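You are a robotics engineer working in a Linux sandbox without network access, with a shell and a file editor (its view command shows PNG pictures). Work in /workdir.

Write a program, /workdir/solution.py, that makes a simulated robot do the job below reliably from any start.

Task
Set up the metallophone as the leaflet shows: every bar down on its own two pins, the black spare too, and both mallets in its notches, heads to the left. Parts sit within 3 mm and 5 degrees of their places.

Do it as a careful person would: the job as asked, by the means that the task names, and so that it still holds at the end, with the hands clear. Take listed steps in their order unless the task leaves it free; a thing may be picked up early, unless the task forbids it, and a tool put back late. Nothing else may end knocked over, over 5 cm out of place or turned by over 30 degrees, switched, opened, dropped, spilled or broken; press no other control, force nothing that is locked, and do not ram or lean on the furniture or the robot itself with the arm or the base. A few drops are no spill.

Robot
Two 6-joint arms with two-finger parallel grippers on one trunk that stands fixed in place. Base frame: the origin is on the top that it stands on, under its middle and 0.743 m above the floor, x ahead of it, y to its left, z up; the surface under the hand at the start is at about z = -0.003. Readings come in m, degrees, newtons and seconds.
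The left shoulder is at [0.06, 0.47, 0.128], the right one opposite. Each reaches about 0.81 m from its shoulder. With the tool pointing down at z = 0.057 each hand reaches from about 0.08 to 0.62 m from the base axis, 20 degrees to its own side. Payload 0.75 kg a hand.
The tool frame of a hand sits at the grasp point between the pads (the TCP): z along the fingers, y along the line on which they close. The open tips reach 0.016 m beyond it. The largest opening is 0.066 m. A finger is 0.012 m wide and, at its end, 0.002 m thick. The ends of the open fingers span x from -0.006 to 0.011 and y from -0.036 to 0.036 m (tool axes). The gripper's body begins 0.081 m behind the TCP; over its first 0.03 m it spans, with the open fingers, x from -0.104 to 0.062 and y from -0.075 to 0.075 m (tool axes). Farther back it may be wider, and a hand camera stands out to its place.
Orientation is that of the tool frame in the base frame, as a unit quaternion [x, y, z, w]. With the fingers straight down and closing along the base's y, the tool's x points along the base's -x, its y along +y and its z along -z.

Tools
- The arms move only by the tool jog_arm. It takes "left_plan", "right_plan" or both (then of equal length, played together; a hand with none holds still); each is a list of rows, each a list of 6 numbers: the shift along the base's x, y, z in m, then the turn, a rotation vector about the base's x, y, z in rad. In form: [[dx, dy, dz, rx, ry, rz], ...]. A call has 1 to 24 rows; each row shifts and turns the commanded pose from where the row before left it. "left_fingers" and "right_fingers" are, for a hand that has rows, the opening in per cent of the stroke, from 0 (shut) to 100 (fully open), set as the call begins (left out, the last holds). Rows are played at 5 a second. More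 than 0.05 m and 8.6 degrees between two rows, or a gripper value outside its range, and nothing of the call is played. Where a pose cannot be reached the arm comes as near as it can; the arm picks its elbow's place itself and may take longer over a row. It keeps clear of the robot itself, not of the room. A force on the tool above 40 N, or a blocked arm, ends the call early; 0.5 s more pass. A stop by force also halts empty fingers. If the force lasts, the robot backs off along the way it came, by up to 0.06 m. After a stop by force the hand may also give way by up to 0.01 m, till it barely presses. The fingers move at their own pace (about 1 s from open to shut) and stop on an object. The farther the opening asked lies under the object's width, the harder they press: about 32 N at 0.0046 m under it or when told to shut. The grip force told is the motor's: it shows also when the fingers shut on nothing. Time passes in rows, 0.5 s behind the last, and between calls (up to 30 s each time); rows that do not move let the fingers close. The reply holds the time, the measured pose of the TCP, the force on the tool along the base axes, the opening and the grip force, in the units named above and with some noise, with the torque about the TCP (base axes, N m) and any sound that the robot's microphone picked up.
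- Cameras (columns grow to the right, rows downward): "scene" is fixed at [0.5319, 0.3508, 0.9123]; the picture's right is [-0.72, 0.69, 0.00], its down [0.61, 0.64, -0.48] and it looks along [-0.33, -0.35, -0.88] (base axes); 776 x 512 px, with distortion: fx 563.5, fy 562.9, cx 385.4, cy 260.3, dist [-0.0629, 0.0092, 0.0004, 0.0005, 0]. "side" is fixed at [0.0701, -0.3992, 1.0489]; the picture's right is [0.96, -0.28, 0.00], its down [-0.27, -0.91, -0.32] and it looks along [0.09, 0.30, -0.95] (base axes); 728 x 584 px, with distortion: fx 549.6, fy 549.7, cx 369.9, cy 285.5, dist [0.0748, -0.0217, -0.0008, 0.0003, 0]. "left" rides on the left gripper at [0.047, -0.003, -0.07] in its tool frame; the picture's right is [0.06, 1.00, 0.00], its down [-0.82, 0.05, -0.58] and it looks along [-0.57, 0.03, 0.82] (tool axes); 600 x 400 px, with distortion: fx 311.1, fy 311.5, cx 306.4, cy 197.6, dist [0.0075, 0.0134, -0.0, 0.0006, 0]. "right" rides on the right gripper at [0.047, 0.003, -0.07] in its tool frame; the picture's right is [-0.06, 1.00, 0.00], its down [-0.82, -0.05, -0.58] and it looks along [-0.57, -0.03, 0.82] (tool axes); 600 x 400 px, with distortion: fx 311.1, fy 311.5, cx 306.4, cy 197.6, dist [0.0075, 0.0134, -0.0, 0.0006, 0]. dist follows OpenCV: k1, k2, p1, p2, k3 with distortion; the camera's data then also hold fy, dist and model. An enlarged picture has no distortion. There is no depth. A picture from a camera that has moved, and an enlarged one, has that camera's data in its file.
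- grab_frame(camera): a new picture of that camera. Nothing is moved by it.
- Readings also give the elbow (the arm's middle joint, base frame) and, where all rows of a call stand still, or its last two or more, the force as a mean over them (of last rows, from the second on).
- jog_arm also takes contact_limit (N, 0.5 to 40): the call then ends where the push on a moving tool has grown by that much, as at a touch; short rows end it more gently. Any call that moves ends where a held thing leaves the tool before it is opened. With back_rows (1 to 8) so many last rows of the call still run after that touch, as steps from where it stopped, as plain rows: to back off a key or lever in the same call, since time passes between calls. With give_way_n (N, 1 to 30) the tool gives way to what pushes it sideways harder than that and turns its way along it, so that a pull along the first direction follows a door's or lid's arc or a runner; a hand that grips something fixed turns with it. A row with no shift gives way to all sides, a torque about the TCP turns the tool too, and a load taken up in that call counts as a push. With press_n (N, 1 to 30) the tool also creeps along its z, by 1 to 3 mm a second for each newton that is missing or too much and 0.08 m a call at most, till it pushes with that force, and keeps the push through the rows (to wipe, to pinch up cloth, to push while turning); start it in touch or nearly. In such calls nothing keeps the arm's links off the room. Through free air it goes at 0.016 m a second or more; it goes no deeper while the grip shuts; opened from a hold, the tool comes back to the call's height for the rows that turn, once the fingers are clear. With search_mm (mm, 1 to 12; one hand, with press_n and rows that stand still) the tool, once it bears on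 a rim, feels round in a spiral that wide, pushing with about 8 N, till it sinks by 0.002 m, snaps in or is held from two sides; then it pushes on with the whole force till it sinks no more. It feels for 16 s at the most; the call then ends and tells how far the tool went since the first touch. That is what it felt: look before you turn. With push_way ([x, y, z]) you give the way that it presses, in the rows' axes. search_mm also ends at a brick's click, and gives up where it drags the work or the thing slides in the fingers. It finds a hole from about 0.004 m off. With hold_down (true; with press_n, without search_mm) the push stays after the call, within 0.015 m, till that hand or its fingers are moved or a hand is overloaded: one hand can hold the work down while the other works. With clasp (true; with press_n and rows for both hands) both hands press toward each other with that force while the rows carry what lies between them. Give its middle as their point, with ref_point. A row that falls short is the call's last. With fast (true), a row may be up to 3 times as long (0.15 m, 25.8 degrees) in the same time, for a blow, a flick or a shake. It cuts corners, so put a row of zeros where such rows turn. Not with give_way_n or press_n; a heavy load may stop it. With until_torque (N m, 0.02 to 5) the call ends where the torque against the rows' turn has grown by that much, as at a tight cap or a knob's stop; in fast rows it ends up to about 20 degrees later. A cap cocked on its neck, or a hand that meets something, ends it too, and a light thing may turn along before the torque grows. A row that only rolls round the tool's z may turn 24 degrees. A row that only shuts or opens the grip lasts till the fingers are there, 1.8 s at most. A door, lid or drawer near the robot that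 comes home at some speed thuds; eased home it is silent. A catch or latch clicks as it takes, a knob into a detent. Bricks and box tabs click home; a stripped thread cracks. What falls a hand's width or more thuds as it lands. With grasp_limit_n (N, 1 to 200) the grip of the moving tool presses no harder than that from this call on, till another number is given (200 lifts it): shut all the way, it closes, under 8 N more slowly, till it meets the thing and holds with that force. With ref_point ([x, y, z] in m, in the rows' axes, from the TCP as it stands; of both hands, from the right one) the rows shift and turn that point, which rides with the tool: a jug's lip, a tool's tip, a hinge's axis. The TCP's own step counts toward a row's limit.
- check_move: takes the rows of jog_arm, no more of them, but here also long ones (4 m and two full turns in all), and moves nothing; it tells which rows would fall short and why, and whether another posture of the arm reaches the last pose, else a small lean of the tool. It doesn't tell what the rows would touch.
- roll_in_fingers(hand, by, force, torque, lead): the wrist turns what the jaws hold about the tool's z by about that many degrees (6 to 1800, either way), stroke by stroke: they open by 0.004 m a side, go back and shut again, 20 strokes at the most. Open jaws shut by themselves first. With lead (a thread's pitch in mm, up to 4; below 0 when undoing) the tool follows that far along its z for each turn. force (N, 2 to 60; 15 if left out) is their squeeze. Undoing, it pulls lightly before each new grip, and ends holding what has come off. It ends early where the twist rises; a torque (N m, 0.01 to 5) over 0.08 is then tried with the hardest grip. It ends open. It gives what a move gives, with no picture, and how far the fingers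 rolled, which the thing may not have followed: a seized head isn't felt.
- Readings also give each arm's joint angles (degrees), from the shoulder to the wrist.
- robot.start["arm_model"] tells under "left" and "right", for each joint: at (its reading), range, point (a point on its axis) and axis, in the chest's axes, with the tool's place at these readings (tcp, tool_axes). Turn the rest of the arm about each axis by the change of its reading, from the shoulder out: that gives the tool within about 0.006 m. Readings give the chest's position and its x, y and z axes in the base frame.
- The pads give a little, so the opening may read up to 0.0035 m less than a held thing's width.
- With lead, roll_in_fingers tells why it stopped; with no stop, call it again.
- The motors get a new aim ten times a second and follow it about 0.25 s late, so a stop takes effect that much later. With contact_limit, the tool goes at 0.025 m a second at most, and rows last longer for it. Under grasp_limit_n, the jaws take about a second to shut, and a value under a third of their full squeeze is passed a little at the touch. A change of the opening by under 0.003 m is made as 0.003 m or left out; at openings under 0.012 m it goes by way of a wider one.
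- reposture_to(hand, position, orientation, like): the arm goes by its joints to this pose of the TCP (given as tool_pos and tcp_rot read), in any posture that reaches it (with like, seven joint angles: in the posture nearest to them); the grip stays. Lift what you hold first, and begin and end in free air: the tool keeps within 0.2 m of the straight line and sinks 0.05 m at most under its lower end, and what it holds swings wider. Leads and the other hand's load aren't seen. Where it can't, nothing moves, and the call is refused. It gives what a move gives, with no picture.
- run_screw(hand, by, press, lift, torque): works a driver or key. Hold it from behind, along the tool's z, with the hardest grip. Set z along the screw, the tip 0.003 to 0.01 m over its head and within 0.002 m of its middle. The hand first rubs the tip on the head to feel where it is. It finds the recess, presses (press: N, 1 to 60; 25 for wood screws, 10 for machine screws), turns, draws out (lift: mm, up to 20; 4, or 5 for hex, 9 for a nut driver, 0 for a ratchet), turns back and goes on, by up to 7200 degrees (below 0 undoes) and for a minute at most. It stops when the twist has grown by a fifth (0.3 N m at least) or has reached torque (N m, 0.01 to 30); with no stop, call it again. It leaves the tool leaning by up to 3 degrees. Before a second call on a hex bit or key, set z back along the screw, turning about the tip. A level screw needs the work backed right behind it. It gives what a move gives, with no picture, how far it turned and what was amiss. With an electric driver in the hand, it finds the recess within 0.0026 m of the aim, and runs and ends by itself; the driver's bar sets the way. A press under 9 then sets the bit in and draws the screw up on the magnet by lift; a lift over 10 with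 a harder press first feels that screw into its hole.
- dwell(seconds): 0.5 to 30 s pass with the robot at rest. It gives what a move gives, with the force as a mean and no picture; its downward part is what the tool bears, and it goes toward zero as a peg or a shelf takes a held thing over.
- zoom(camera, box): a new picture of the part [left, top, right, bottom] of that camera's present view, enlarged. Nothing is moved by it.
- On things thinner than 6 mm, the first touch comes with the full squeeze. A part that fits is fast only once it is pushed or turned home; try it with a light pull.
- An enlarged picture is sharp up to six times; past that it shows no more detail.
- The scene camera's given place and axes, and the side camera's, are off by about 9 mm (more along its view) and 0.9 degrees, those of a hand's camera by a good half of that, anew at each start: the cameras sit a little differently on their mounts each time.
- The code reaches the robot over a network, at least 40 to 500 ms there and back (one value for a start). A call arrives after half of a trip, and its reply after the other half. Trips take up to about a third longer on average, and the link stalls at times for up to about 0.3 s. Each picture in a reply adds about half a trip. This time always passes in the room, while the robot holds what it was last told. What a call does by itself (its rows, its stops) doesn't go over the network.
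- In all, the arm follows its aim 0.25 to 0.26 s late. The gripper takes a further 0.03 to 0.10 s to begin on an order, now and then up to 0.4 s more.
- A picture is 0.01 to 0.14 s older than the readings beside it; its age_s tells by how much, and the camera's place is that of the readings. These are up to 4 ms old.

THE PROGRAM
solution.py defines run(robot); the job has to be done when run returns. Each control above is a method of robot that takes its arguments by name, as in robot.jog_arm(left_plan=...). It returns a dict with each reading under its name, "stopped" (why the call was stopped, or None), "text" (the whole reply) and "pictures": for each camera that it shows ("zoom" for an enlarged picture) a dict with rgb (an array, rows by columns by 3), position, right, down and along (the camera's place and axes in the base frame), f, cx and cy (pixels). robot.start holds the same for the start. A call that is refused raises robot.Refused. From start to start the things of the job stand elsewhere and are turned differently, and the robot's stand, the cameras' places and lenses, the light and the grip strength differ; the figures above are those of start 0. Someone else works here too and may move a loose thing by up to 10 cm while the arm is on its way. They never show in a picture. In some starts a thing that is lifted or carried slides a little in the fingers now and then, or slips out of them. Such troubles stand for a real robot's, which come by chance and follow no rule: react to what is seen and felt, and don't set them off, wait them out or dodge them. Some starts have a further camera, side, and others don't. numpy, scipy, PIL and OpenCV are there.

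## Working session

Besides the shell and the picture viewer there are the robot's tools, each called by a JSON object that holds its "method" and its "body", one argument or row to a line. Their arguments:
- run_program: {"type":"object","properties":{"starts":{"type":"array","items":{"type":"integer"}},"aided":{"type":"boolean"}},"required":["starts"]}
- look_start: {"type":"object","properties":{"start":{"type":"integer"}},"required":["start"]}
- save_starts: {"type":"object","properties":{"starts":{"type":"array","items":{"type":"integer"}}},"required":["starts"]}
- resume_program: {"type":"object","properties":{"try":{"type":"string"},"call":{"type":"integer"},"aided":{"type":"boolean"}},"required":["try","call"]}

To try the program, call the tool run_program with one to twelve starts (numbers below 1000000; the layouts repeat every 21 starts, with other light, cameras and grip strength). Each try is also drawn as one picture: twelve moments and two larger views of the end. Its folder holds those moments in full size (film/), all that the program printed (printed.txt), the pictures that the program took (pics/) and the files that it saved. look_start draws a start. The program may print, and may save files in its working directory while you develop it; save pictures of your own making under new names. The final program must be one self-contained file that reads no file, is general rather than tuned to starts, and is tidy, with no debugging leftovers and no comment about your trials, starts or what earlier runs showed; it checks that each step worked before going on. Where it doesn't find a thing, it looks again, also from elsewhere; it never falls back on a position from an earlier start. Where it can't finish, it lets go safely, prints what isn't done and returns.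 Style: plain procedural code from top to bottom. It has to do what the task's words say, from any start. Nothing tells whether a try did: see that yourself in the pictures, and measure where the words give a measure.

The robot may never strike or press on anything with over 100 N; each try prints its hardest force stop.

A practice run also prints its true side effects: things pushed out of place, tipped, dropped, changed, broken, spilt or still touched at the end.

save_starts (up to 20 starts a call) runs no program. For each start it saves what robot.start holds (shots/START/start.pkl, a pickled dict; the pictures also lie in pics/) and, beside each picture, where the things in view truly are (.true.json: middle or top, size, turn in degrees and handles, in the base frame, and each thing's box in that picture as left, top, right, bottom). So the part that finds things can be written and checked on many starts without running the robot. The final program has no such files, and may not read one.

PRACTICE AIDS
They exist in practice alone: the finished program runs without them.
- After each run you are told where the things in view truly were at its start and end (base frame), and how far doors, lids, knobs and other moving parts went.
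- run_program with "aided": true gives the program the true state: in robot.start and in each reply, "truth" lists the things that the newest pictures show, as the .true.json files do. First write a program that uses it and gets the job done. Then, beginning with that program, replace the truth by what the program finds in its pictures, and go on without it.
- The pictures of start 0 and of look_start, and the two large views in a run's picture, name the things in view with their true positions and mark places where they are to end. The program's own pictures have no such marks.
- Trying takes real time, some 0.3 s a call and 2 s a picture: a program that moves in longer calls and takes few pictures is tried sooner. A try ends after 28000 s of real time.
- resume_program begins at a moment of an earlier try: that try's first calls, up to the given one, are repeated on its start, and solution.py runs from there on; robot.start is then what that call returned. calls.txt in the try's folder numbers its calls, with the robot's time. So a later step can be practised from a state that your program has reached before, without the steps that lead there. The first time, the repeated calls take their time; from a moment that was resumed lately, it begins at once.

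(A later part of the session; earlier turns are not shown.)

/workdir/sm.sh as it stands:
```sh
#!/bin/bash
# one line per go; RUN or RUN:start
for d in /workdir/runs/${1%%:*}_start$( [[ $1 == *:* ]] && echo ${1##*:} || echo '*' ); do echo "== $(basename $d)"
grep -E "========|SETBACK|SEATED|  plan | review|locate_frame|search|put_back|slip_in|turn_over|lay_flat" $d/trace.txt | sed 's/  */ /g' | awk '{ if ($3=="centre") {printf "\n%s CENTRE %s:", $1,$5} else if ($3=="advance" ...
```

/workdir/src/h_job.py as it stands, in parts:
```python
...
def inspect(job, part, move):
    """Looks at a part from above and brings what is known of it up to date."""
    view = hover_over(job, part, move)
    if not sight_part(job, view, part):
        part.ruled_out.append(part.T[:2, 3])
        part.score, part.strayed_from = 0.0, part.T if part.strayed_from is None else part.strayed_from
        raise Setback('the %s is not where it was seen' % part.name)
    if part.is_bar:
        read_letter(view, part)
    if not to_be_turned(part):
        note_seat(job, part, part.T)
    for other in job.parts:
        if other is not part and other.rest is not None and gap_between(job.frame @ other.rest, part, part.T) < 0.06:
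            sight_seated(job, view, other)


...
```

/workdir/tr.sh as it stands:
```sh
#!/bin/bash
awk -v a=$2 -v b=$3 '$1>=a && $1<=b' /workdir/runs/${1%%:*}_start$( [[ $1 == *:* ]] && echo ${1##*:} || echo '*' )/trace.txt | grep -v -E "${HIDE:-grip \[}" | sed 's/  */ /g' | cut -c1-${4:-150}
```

```bash
cd /workdir; ./sm.sh 033:5 | sed 's/is not where it was seen/NW/g; s/\[[0-9]* DROP\]/DROP/' | cut -c1-170 | grep -v -E "^[0-9]+ [a-z]+ [a-z]+:( [LR][+-]>?)+ DROP$" | head -75
```

```text
== 033_start5

0 spare black: locate_frame L-> L-> [28 left arm was stopped: stopped in row 1 (left hand): the held thing left]
47 spare black: R+ [50 spare black bar NW]
77 long red: L+ [81 long red bar NW]
81 long red: search L- L- DROP
97 long red: L+ L+ inT [125 long red bar NW]
125 long red: search L+ OK
173 long yellow: L- [176 long yellow bar NW]
176 long yellow: search L- L- DROP
232 long green: R- [234 long green bar NW]
234 long green: search R+ R+ inF inF inF inF [295 right arm was stopped: stopped in row 12 (right hand): the force on the]
295 long green: [304 right arm was stopped: stopped in row 10 (right hand): the force on the]
304 long green: put_back search R- R- inF inF inF [363 long green bar is not seen in the fingers]
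363 long green: [370 long green bar is not seen in the fingers]
370 long green: put_back search R- R+ inF inF inF [434 right arm was stopped: stopped in row 11 (right hand): the force on the]
434 long green: [446 right arm was stopped: stopped in row 10 (right hand): the force on the]
446 long green: put_back search R- R- inF inF inF inF inF inF inF inF [531 long green bar does not go into its seat]
531 long teal: put_back locate_frame L- [557 long teal bar NW]
557 long teal: search L- L- DROP
573 long teal: L- lay_flat [580 fingers did not get down beside the long teal bar]
627 long blue: R+ R+ [637 right arm was stopped: stopped in row 4 (right hand): the held thing left]
663 long purple: L- [667 long purple bar NW]
667 long purple: search L- L- DROP
709 short red: R- [711 short red bar NW]
711 short red: search R- [735 short red bar NW]
735 short red: search R+ [759 short red bar NW]
759 short red: search R- [782 short red bar NW]
782 short red: search R- [805 short red bar NW]
805 short red: search R+ [828 short red bar NW]
828 short red: search R+ [852 short red bar NW]
852 short red: search R+ [875 short red bar NW]
875 short red: search R+ [898 short red bar NW]
959 short yellow: R+ [963 short yellow bar NW]
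963 short yellow: search R+ R+ DROP
1039 short green: R+ R+ inT
1065 short green: R-> OK
1068 short teal: L+> [1072 short teal bar NW]
1072 short teal: search L+> L+> DROP
1138 short blue: R+ [1140 short blue bar NW]
1140 short blue: search R+ R+ DROP
1156 short blue: R+ [1158 short blue bar NW]
1187 first mallet: search R+ R+ DROP
1204 first mallet: R+ R+ R+ [1218 fingers did not get hold of the first mallet]
```

```bash
cd /workdir; ./sm.sh 033:7 | sed 's/is not where it was seen/NW/g; s/\[[0-9]* DROP\]/DROP/' | cut -c1-170 | grep -v -E "^[0-9]+ [a-z]+ [a-z]+:( [LR][+-]>?)+ DROP$" | head -60
```

```text
== 033_start7

0 spare black: locate_frame L- L- DROP
76 long red: L- [78 long red bar NW]
78 long red: search L- [83 long red bar NW]
83 long red: search L+ [106 long red bar NW]
106 long red: search L- [130 long red bar NW]
130 long red: search [150 long red bar is not to be seen]
150 long red: search L- L- inT [179 long red bar NW]
179 long red: search L- [204 long red bar NW]
204 long red: search L- [229 long red bar NW]
285 long yellow: L- lay_flat
379 long teal: L+ [383 long teal bar NW]
383 long teal: search L+ L- DROP
426 long blue: R- R- [437 right arm was stopped: stopped in row 8 (right hand): the held thing left]
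453 long blue: R+ lay_flat [463 fingers did not get down beside the long blue bar]
537 short red: R- [540 short red bar NW]
540 short red: search R- R- DROP
574 short red: R- R- R- [585 right arm was stopped: stopped in row 8 (right hand): the held thing left]
627 short orange: L-> L-> turn_over
710 short yellow: R+ [713 short yellow bar NW]
713 short yellow: search R- R+> turn_over
779 short green: R+ [783 short green bar NW]
783 short green: search R- R- DROP
800 short green: R- R- R- [809 fingers did not get down beside the short green bar]
853 short teal: L+> L-> L+> [862 fingers did not get down beside the short teal bar]
862 short teal: L+> L-> [870 fingers did not get down beside the short teal bar]
870 short teal: L-> L-> [878 fingers did not get down beside the short teal bar]
878 short teal: L-> L-> [886 fingers did not get down beside the short teal bar]
886 short teal: L-> L+> [894 fingers did not get down beside the short teal bar]
894 short teal: L+> L+> [902 fingers did not get down beside the short teal bar]
902 short teal: L+> L-> [909 left arm was stopped: stopped in row 8 (left hand): the force on the]
909 short teal: L-> L+> [918 fingers did not get down beside the short teal bar]
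918 short blue: R- [923 short blue bar NW]
923 short blue: search R- R- DROP
941 short blue: R- R-> R-> turn_over
1008 first mallet: search R+ R+ DROP
1027 first mallet: R+ [1029 first mallet NW]
1029 first mallet: search R+ R+ [1056 first mallet is not seen in the fingers]
1056 first mallet: [1059 first mallet is not seen in the fingers]
1059 first mallet: put_back search R+ R+ [1080 fingers did not get down beside the first mallet]
1080 first mallet: R+ R+ [1089 fingers did not get down beside the first mallet]
1089 first mallet: R+ R+ [1099 fingers did not get down beside the first mallet]
```

```bash
cd /workdir; HIDE="spot" ./tr.sh 033:5 123 125 130 | head -14; echo; HIDE="spot|fit#|worth" ./tr.sh 033:5 240 272 130 | head -60; python3 vw.py 033:5 3 0.7 p125 p240 p255 p262 p266 p711
```

```text
 123 345.2 go l [344.7 24.4 104. ] left [ 0.7 -1.4 -0.1] [-0.1 -0.1 0. ] w 25.1
 123 345.2 inspect
 124 347.1 travel l [356.5 19.9 107.1] left [-0.2 0.3 0.8] [ 0.2 -0.3 0.2] w 66.0
 125 347.1 fit#175 frame sup 0.92 n 244 off 0.3 [ 0.2 -0.7 0.2] [ 0. 0. -0.2] 
 125 347.1 fit#176 frame sup 0.45 n 149 off 2.4 [-0.6 1.8 4.7] [-0.4 -0.2 0. ] 
 125 347.1 fit#177 frame sup 0.78 n 158 off 3.2 [ 2.1 -2.7 -4.7] [ 0.3 -0.3 0.1] 
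 125 347.1 misfit 0.68 [0.7 1. ]
 125 347.1 fit#178 red sup 1.00 n 155 off 0.5 [ 0.1 0.5 -0.1] [0.2 0. 0.1] 1.0 1.0 1.0
 125 347.1 worth 0.00
 125 347.1 fit#179 red sup 1.00 n 155 off 1.9 [ 0.6 -1.1 -9.9] [0.2 0.2 0.4] 1.0 1.0 1.0
 125 347.1 worth 0.00
 125 347.1 fit#180 red sup 1.00 n 155 off 0.1 [ 0.4 -0. -1. ] [0. 0. 0.1] 1.0 1.0 1.0
 125 347.1 worth 0.00
 125 347.1 fit#181 red sup 0.00 n 0 off 0.0 [0. 0. 0.] [0. 0. 0.] 

 241 664.8 travel r [ 474.7 -413.9 104. ] left [-1.3 -0.8 0.4] [-0.5 0.2 0. ] w 66.0
 242 664.8 misfit 471.34 [-27.5 -27.5]
 242 664.8 seat? long green bar False [378.4 300.2 -20.4 295.8 231.8 -20.4]
 242 664.8 at [ 467. -448.9 25.1] yaw -27.3 tilt -0.0 roll -0 
 242 664.8 plan right cost 5.8 way 1 place 18 open 40 lean 0 seat
 242 664.8 grasp
 244 671.7 down r [ 474.1 -435.1 55.6] left [-0.3 -0.1 0.3] [-0. 0.2 -0.4] w 39.9
 245 671.7 tip [-1.5 17.9 16.2] True
 246 675.3 go r [ 475.2 -435.7 35.2] left [-0.6 -0.2 -1.8] [-0.4 0. 0.4] w 39.9
 247 675.3 tip [-0.8 17.1 -6. ] True
 249 680.0 go r [ 474.8 -435.8 54.4] left [-1.8 -0.3 0.3] [0. 0.5 0.2] w 19.1
 250 681.5 go r [ 473. -436.1 104. ] left [-0.8 0.2 0.5] [-0. -0. 0.1] w 19.1
 250 681.5 deliver
 253 695.8 travel r [322.2 -54.6 107. ] left [ 0.6 -1.6 -0.6] [-1. 0.1 -0.7] w 19.1
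 254 695.8 grip [ 0.1 17.7 -6.4] w 19.1
 254 695.8 seat_load
 255 701.3 down r [321.8 -54.6 74.5] left [1.1 2.9 0.5] [ 0.1 -0.1 -0.2] w 19.1
 256 701.3 grip [ 0. 17.9 -6.1] w 19.1
 256 701.3 misfit 2.77 [19.9 19.9]
 257 706.0 down r [322. -54.6 74.8] left [-0. -0.8 -0.4] [-0. 0.3 0.1] w 19.1
 258 706.0 grip [ 0.1 17.8 -6.7] w 19.1
 258 706.0 misfit 0.66 [19.6 19.7]
 259 709.3 go r [321.9 -54.6 62.8] left [0.7 0.6 2.9] [ 0.2 -0.1 -0.1] w 19.1
 260 709.3 grip [ 0.1 18.6 -6.6] w 19.1
 260 709.3 misfit 1.16 [18.6 8.2]
 261 712.9 go r [320.8 -54.3 62.5] left [0.9 1.1 2. ] [ 0.4 -0.6 -0.1] w 19.1
 262 712.9 grip [ 0.1 19.8 -6.5] w 19.1
 262 712.9 misfit 0.95 [18.6 7.2]
 263 716.8 go r [321.4 -53.7 80.6] left [-3.1 -2.9 -6.5] [-0.7 0.8 0.2] w 19.1
 264 716.8 grip [ 0.1 19.9 -6.6] w 19.1
 264 716.8 slip_in False
 265 722.2 down r [320. -54. 73.2] left [2.7 0.7 1.3] [ 0.7 0.7 -0.3] w 19.1
 266 722.2 grip [ 0.1 19.5 -6.5] w 19.1
 266 722.2 misfit 3.21 [22.2 20.3]
 267 727.0 down r [319.5 -53.8 73.1] left [-0.4 -0. 0. ] [0. 0.3 0. ] w 19.1
 268 727.0 grip [ 0.1 19.3 -6.8] w 19.1
 268 727.0 misfit 0.45 [19.9 19.6]
 269 730.3 go r [319.4 -53.8 61.4] left [0. 1.1 3.4] [-0.1 -0.1 -0.2] w 19.1
 270 730.3 grip [ 0.1 20.2 -7. ] w 19.1
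 270 730.3 misfit 0.88 [18.9 8.8]
 271 733.2 go r [318.6 -53.5 60.3] left [-0. 0.2 -1.2] [ 0.4 -0. 0.2] w 19.1
 272 733.2 grip [ 0.1 21.7 -7. ] w 19.1
 272 733.2 misfit 1.33 [19.3 3. ]Traceback (most recent call last):
  File "/workdir/vw.py", line 28, in <module>
    v=view_of(loadpic(L['pics'][int(a[1:])])); ims.append(draw(v,[],sc,1.3,a)); continue
                      ~~~~~~~~~^^^^^^^^^^^^
KeyError: 240
```

```bash
cd /workdir; python3 vw.py 033:5 3 0.8 178 p242 p247 p258 p262 p711
```

```text
(435, 435)
```

View /workdir/m0.png

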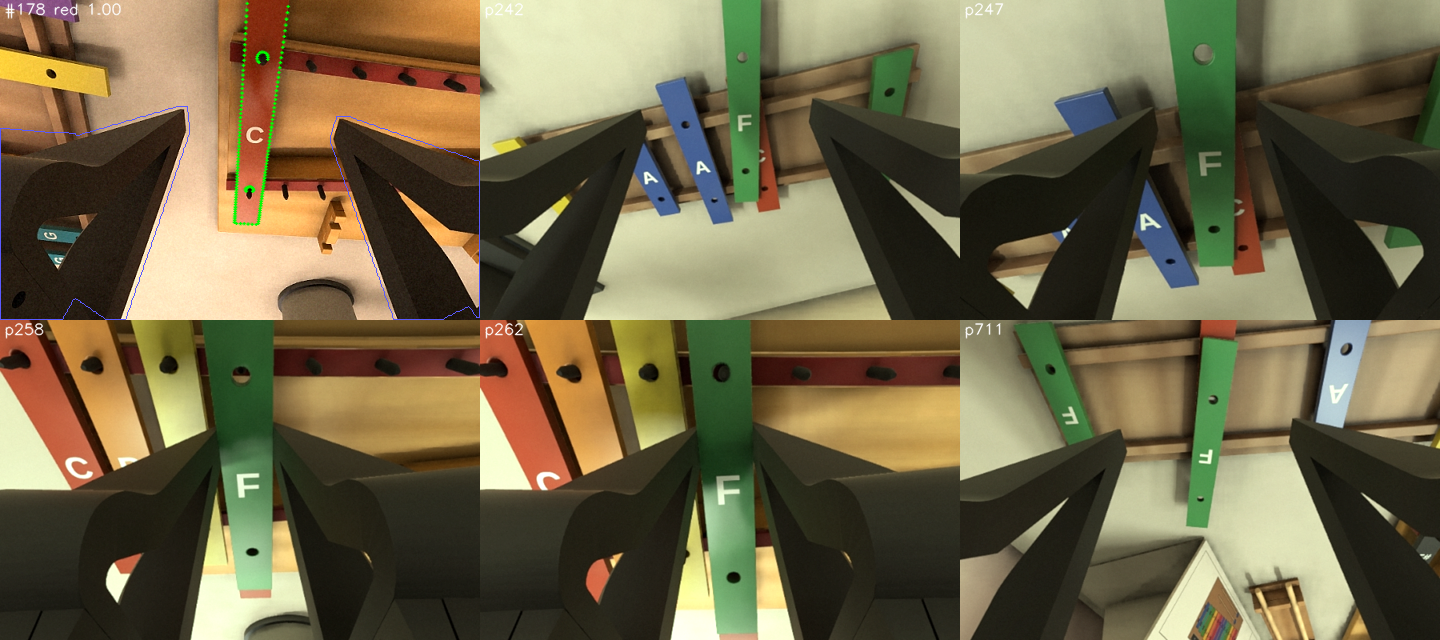

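```bash
cd /workdir; HIDE="spot|fit#|worth|misfit|seat\?" ./tr.sh 033:7 856 886 130 | head -40; HIDE="spot|worth|misfit|seat\?|frame" ./tr.sh 033:7 1044 1056 130 | head -30; python3 vw.py 033:7 3 0.8 p857 p862 p870 p1056 p1080 p1089 || ls runs/033_start7/pics | tail
```

```text
 856 2214.0 travel l [178.7 199.5 104.1] left [0.4 1.1 1.9] [-0.4 -0.3 0.4] w 66.0
 857 2214.0 at [198.9 205.7 0.2] yaw 109.1 tilt -0.8 roll -0 
 857 2214.0 plan left cost 0.6 way 1 place 12 open 40 lean 0 RELAY
 857 2214.0 grasp
 859 2221.0 down l [189.5 202.4 30.5] left [-0.9 1. 0.6] [0. 0.2 0.6] w 40.0
 860 2221.0 tip [ 3.5 13.2 15.8] True
 861 2224.1 go l [190.9 200.9 11. ] left [ 0.1 -0.8 8.1] [-0.3 -0.2 0. ] w 40.9
 862 2224.1 tip [-0.3 12.4 3.9] True
 862 2224.1 SETBACK the fingers did not get down beside the short teal bar
 862 2224.1 advance ======== short teal bar
 862 2224.1 plan left cost 1.9 way 1 place 0 open 25 lean 0 RELAY
 862 2224.1 inspect
 863 2226.9 go l [190.8 200.4 104. ] left [ 1.4 1.4 -8. ] [ 0.3 0.2 -0.1] w 40.0
 864 2228.7 travel l [191.1 200.8 104. ] left [-0.9 0.7 0.6] [-0.2 -0. 0.1] w 66.0
 865 2228.7 at [198.8 205.5 0.7] yaw -71.0 tilt 0.4 roll -0 
 865 2228.7 plan left cost 1.4 way -1 place -12 open 25 lean 0 RELAY
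 865 2228.7 grasp
 867 2235.5 down l [189.7 202.4 31.1] left [-0. -2.7 -0.7] [-0.3 -0.1 -0.2] w 25.3
 868 2235.5 tip [ 0.5 -13.6 14.9] True
 869 2238.4 go l [190.9 200.7 11.1] left [0.6 0.4 7.7] [-0.4 -0. 0.4] w 26.4
 870 2238.4 tip [ -0.5 -11.7 3.7] True
 870 2238.4 SETBACK the fingers did not get down beside the short teal bar
 870 2238.4 advance ======== short teal bar
 870 2238.4 plan left cost 1.1 way -1 place 0 open 40 lean 0 RELAY
 870 2238.4 inspect
 871 2241.4 go l [191.1 201.1 104. ] left [ 1.3 1.1 -8.1] [0.4 0.1 0.2] w 25.3
 872 2243.2 travel l [191. 200.4 104. ] left [-1.8 0.1 1.7] [-0. -0. -0.7] w 65.3
 873 2243.2 at [198.4 205.3 1.1] yaw -71.1 tilt -0.0 roll -0 
 873 2243.2 plan left cost 1.1 way -1 place 0 open 40 lean 0 RELAY
 873 2243.2 grasp
 875 2250.3 down l [200.8 206.1 31.6] left [-0.1 -0.6 0.3] [-0.1 -0.3 0. ] w 40.5
 876 2250.3 tip [-1.3 -1.5 16.1] True
 877 2253.5 go l [202.6 204.6 11.5] left [ 0.6 -1.4 7.3] [-0.3 -0.3 -0.2] w 41.1
 878 2253.5 tip [ 1.4 -0.2 3.8] True
 878 2253.5 SETBACK the fingers did not get down beside the short teal bar
 878 2253.5 advance ======== short teal bar
 878 2253.5 plan left cost 3.4 way -1 place -12 open 25 lean 0 RELAY
 878 2253.5 inspect
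 879 2256.4 go l [202.9 203.2 104. ] left [-0.8 3.8 -5.2] [ 0.4 0.5 -0.3] w 40.5
 880 2258.1 travel l [180.1 196.6 104. ] left [ 1.3 -0.1 -0.7] [ 0. -0.1 0.2] w 66.0
1044 2644.1 go r [438.3 -50.6 121.9] left [0.7 0.9 7.8] [ 0.8 -0.8 0.2] w 5.5
1044 2644.1 deliver
1045 2647.2 travel r [ 188.9 -118.2 109. ] left [ 3.3 -0.1 -2.7] [ 0.1 0. -0.4] w 5.5
1046 2647.2 fit#1174 ball sup 0.64 n 33 off 5.2 [-2.6 -3.4 16.7] [-12.5 0. -1.2] 0.7 0.6
1046 2647.2 fit#1175 ball sup 0.75 n 37 off 3.4 [ -2.8 -12.3 15.1] [-11.1 0. -1.2] 0.9 0.6
1046 2647.2 fit#1176 ball sup 0.77 n 38 off 2.9 [ -2.9 -18.2 13.9] [-11.5 0. -1.3] 0.9 0.6
1046 2647.2 grip [ -0.7 166.5 13.6] w 5.5
1046 2647.2 seat_load
1047 2652.9 down r [ 194.7 -133.3 68.7] left [-1.4 2. -0.1] [ 0.4 0.1 -0. ] w 5.5
1048 2652.9 fit#1180 ball sup 0.73 n 37 off 1.1 [ 1. -0.3 -0.7] [ 0.6 -0. 0.7] 0.9 0.6
1048 2652.9 fit#1181 ball sup 0.81 n 43 off 1.8 [ 1.3 -7.7 -4. ] [ 4.5 -0. 0.8] 1.0 0.6
1048 2652.9 fit#1182 ball sup 0.84 n 44 off 1.5 [ 1.4 -9.8 -5. ] [ 6.4 -0. 0.7] 1.0 0.7
1048 2652.9 grip [ 0.1 177.3 -1.2] w 5.5
1049 2657.6 down r [ 197.8 -145.6 54.1] left [-1.6 2.1 2. ] [-0.9 -0.1 0.5] w 5.5
1050 2657.6 fit#1184 ball sup 0.72 n 38 off 0.4 [ 0.3 -0. 0. ] [ 0. -0. 0.1] 0.8 0.6
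1050 2657.6 fit#1185 ball sup 0.72 n 38 off 0.4 [ 0.3 -0.4 -0.1] [ 0.7 -0. 0.1] 0.8 0.7
1050 2657.6 fit#1186 ball sup 0.73 n 38 off 0.4 [ 0.3 -0.6 -0.1] [ 0.7 -0. 0.1] 0.8 0.7
1050 2657.6 grip [ 0.1 177.4 -1.3] w 5.5
1051 2662.3 down r [ 197.9 -145.6 54. ] left [ 0.2 -0. 1.2] [-0.3 0. 0.1] w 5.5
1052 2662.3 fit#1188 ball sup 0.74 n 39 off 0.3 [ 0.3 -0. -0. ] [0.1 0. 0.1] 0.8 0.7
1052 2662.3 fit#1189 ball sup 0.73 n 39 off 0.3 [ 0.3 -0.5 -0.2] [ 0.6 -0. 0.1] 0.8 0.7
1052 2662.3 fit#1190 ball sup 0.73 n 39 off 0.3 [ 0.3 -0.6 -0.2] [ 0.7 -0. 0.1] 0.8 0.7
1052 2662.3 grip [ 0. 177.4 -1.4] w 5.5
1053 2665.8 go r [ 197.9 -145.7 42.4] left [-0.7 0.6 -1. ] [-0.2 0. 0. ] w 5.3
1054 2665.8 fit#1192 ball sup 0.65 n 31 off 0.1 [ 0.1 -0. 0.1] [-0.1 -0. 0. ] 0.7 0.6
1054 2665.8 fit#1193 ball sup 0.64 n 30 off 0.1 [ 0.1 -0.3 -0. ] [-0.2 0. -0. ] 0.7 0.6
1054 2665.8 fit#1194 ball sup 0.66 n 33 off 0.5 [-0.2 -8.5 -2.6] [ 2. 0. -0.2] 0.8 0.6
1054 2665.8 grip [ -0.4 185.9 -5.4] w 5.3
1055 2669.9 go r [ 197.3 -145.3 59.1] left [-1.8 -2.2 1.3] [-0.1 0.4 0.3] w 5.3
1056 2669.9 fit#1196 ball sup 0.54 n 29 off 0.7 [-0.4 0.6 0.1] [-0.3 0. 0. ] 0.5 0.6
(350, 350)
```

View /workdir/m0.png

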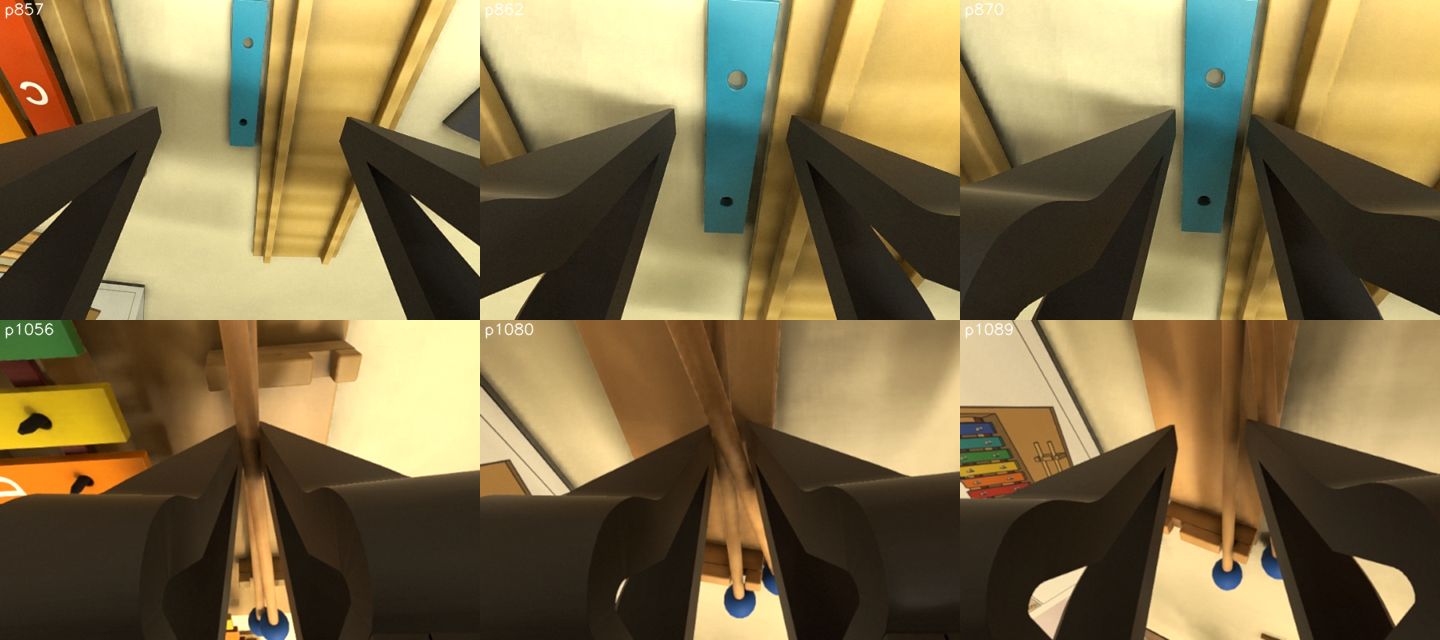

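```bash
cd /workdir; HIDE="misfit|seat\?|frame" ./tr.sh 033:7 1029 1043 130 | tail -n +12 | head -48;  HIDE="misfit|seat\?|frame|spot|worth" ./tr.sh 033:5 1207 1218 130 | tail -16; ls runs/033_start7/pics | sed -n '640,660p' | tr '\n' ' '
```

```text
1030 2619.5 travel r [ 328.3 -437.1 220. ] left [-5.1 2.8 -0.8] [-0.2 0.5 -0. ] w 65.6
1031 2619.5 spot h 18 f-mallet:0.81 s-mallet:0.87
1031 2619.5 plan right cost 2.6 way 1 place 148 open 27 lean 10 seat
1031 2619.5 inspect
1032 2626.0 travel r [445.9 -83.7 104.2] left [ 1.7 -2.3 -2.4] [ 0.3 0.3 -0.7] w 65.6
1033 2626.0 spot h 18 f-mallet:0.35 s-mallet:0.93
1033 2626.0 fit#1169 ball sup 0.92 n 42 off 0.9 [-1. -3.2 -6.3] [ 3.4 0. -0.8] 0.9 0.9
1033 2626.0 worth 0.92
1033 2626.0 fit#1170 ball sup 0.97 n 43 off 0.7 [-0.8 3.1 -2.4] [ 2.6 -0. -0.1] 1.0 0.9
1033 2626.0 worth 0.97
1033 2626.0 at [426.4 96. 11.7] yaw -174.8 tilt 3.4 roll -0 
1033 2626.0 plan right cost 2.3 way 1 place 148 open 27 lean 10 seat
1033 2626.0 grasp
1034 2628.1 travel r [439.7 -49.9 104.2] left [-5.4 3.2 -0. ] [0.3 0.5 0.2] w 65.6
1036 2633.2 down r [439.6 -48.7 52. ] left [-0.9 1.9 0.8] [ 0.5 -0.2 0.1] w 26.6
1037 2633.2 fit#1171 ball sup 0.92 n 51 off 1.2 [-1.7 0.2 1.9] [-0.3 -0. 0.2] 0.9 0.9
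1037 2633.2 tip [ 2.4 144.5 14.9] True
1038 2636.3 go r [441.8 -49.9 32.6] left [ 0.4 -0.1 0.7] [ 0. -0.1 -0.1] w 26.6
1039 2636.3 fit#1172 ball sup 0.91 n 53 off 1.2 [0. 0.3 0.7] [ 1. 0. -0.6] 0.9 0.9
1039 2636.3 tip [ -2.4 146.8 -7.9] True
1040 2638.7 go r [440.1 -49.9 35.8] left [-1. -1.2 1. ] [-0.5 0.6 0.1] w 26.6
1041 2638.7 fit#1173 ball sup 0.96 n 55 off 0.5 [ 0.2 -0. 0. ] [ 0.4 0. -0.3] 1.0 0.9
1041 2638.7 tip [ 0.2 148.1 -5.5] True
1043 2642.5 go r [438.6 -50.5 57.3] left [-0.3 -0.1 -2.4] [-0.2 0.2 0.2] w 5.5
1208 3530.6 fit#1740 ball sup 0.48 n 23 off 1.0 [-2. -4.4 -8.1] [ 2. 0. -0.5] 0.5 0.5
1208 3530.6 at [443.6 -5.4 2.1] yaw 176.9 tilt 2.1 roll -0 
1208 3530.6 plan right cost 0.8 way 1 place 104 open 27 lean 0 seat
1208 3530.6 grasp
1209 3534.8 travel r [ 438. -106.3 103.9] left [ 1. -1. -2.5] [-0.4 0.4 -0.1] w 66.0
1211 3540.0 down r [ 438.1 -105.6 37.1] left [ 0.7 2.4 -1.3] [ 0.4 -0.1 -0.2] w 27.1
1212 3540.0 fit#1741 ball sup 0.60 n 40 off 1.7 [-2.1 0.3 -3.6] [ 1.4 -0. 0.4] 0.4 0.9
1212 3540.0 fit#1742 ball sup 0.89 n 63 off 2.8 [-1.5 18.6 8.2] [1.1 0. 0.3] 1.0 0.7
1212 3540.0 tip [ 1.3 82.9 4.2] True
1213 3544.6 down r [ 439.1 -123.3 47.9] left [-0.1 -0.1 1. ] [-0.1 -0.2 0.1] w 27.1
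1214 3544.6 fit#1743 ball sup 0.83 n 55 off 0.4 [0.9 0.4 0.7] [-0.2 0. 0.2] 1.0 0.6
1214 3544.6 tip [ -0.4 103.6 16.1] True
1215 3548.2 go r [ 438.4 -124.8 27.5] left [ 0.3 0.2 -0.5] [-0.2 -0. -0.1] w 27.1
1216 3548.2 fit#1744 ball sup 0.85 n 63 off 0.2 [-0.3 0.3 -0.1] [ 0. -0. -0.1] 1.0 0.6
1216 3548.2 tip [ -0.3 103.6 -5.7] True
1218 3552.1 SETBACK the fingers did not get hold of the first mallet
893_right.png 900_right.json 900_right.png 904_left.json 904_left.png 907_left.json 907_left.png 909_left.json 909_left.png 917_left.json 917_left.png 919_left.json 919_left.png 922_left.json 922_left.png 924_left.json 924_left.png 927_left.json 927_left.png 930_left.json 930_left.png 
```

```bash
cd /workdir; python3 vw.py 033:7 2 0.7 1169+1170 p1041; cp m0.png m1.png; python3 vw.py 033:5 2 0.7 p1208 1744; python3 -c "
import cv2,numpy as np; cv2.imwrite('m0.png',np.hstack([cv2.imread('m1.png'),cv2.imread('m0.png')]))"; HIDE="misfit|seat\?|frame" ./tr.sh 033:5 1205 1208 130 | grep -E "spot|ball|worth"
```

```text
(350, 350)
(435, 435)
1206 3524.1 spot h 30 f-mallet:1.00 s-mallet:0.71
1206 3524.1 fit#1729 ball sup 0.63 n 27 off 1.1 [-3.4 -1.4 -5.5] [ 0.8 -0. -0.6] 0.6 0.6
1206 3524.1 worth 0.00
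1206 3524.1 spot h 39 f-mallet:0.94 s-mallet:0.73
1206 3524.1 fit#1730 ball sup 0.58 n 25 off 1.6 [-4.7 -0.1 -5.6] [ 0.3 -0. -1. ] 0.5 0.7
1206 3524.1 worth 0.00
1206 3524.1 fit#1731 ball sup 0.25 n 1 off 13.6 [-16.4 -2.9 5.9] [-3.7 0.7 -6.9] 0.3
1206 3524.1 worth 0.00
1206 3524.1 spot h 21 f-mallet:1.00 s-mallet:0.69
1206 3524.1 fit#1732 ball sup 0.94 n 37 off 1.4 [-4.5 -4.9 -7.6] [ 0.9 -0. -0.4] 1.0 0.8
1206 3524.1 worth 0.93
1206 3524.1 fit#1733 ball sup 0.98 n 29 off 1.4 [-1.8 0.7 -4.6] [ 0.9 -0. -0.5] 1.0 0.9
1206 3524.1 worth 0.97
1208 3530.6 spot h 13 f-mallet:1.00 s-mallet:0.77
1208 3530.6 fit#1734 ball sup 0.76 n 36 off 0.5 [ 0.3 1.6 -2. ] [ 2.2 0. -0.2] 0.9 0.5
1208 3530.6 worth 0.76
1208 3530.6 spot h 22 f-mallet:1.00 s-mallet:0.71
1208 3530.6 fit#1735 ball sup 0.76 n 36 off 0.9 [-0.9 -4.8 -7.5] [ 2.3 -0. -0.3] 0.9 0.5
1208 3530.6 worth 0.76
1208 3530.6 fit#1736 ball sup 0.76 n 36 off 1.1 [-5.1 -2.8 -0.3] [1.2 0. 1.6] 0.9 0.5
1208 3530.6 worth 0.76
1208 3530.6 spot h 4 f-mallet:1.00 s-mallet:0.75
1208 3530.6 fit#1737 ball sup 0.72 n 33 off 0.7 [ 1. 2.7 -1.1] [2.5 0. 0.5] 0.9 0.5
1208 3530.6 worth 0.72
1208 3530.6 spot h 3 f-mallet:1.00 s-mallet:0.79
1208 3530.6 fit#1738 ball sup 0.77 n 34 off 0.6 [ 0.8 2.2 -0.9] [2.1 0. 0.6] 0.9 0.5
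1208 3530.6 worth 0.76
1208 3530.6 spot h 34 f-mallet:1.00 s-mallet:0.69
1208 3530.6 fit#1739 ball sup 0.51 n 24 off 1.0 [-0.5 -2.2 -5.8] [ 2.2 0. -0.9] 0.5 0.5
1208 3530.6 worth 0.00
1208 3530.6 spot h 52 f-mallet:0.94 s-mallet:0.66
1208 3530.6 fit#1740 ball sup 0.48 n 23 off 1.0 [-2. -4.4 -8.1] [ 2. 0. -0.5] 0.5 0.5
1208 3530.6 worth 0.00
```

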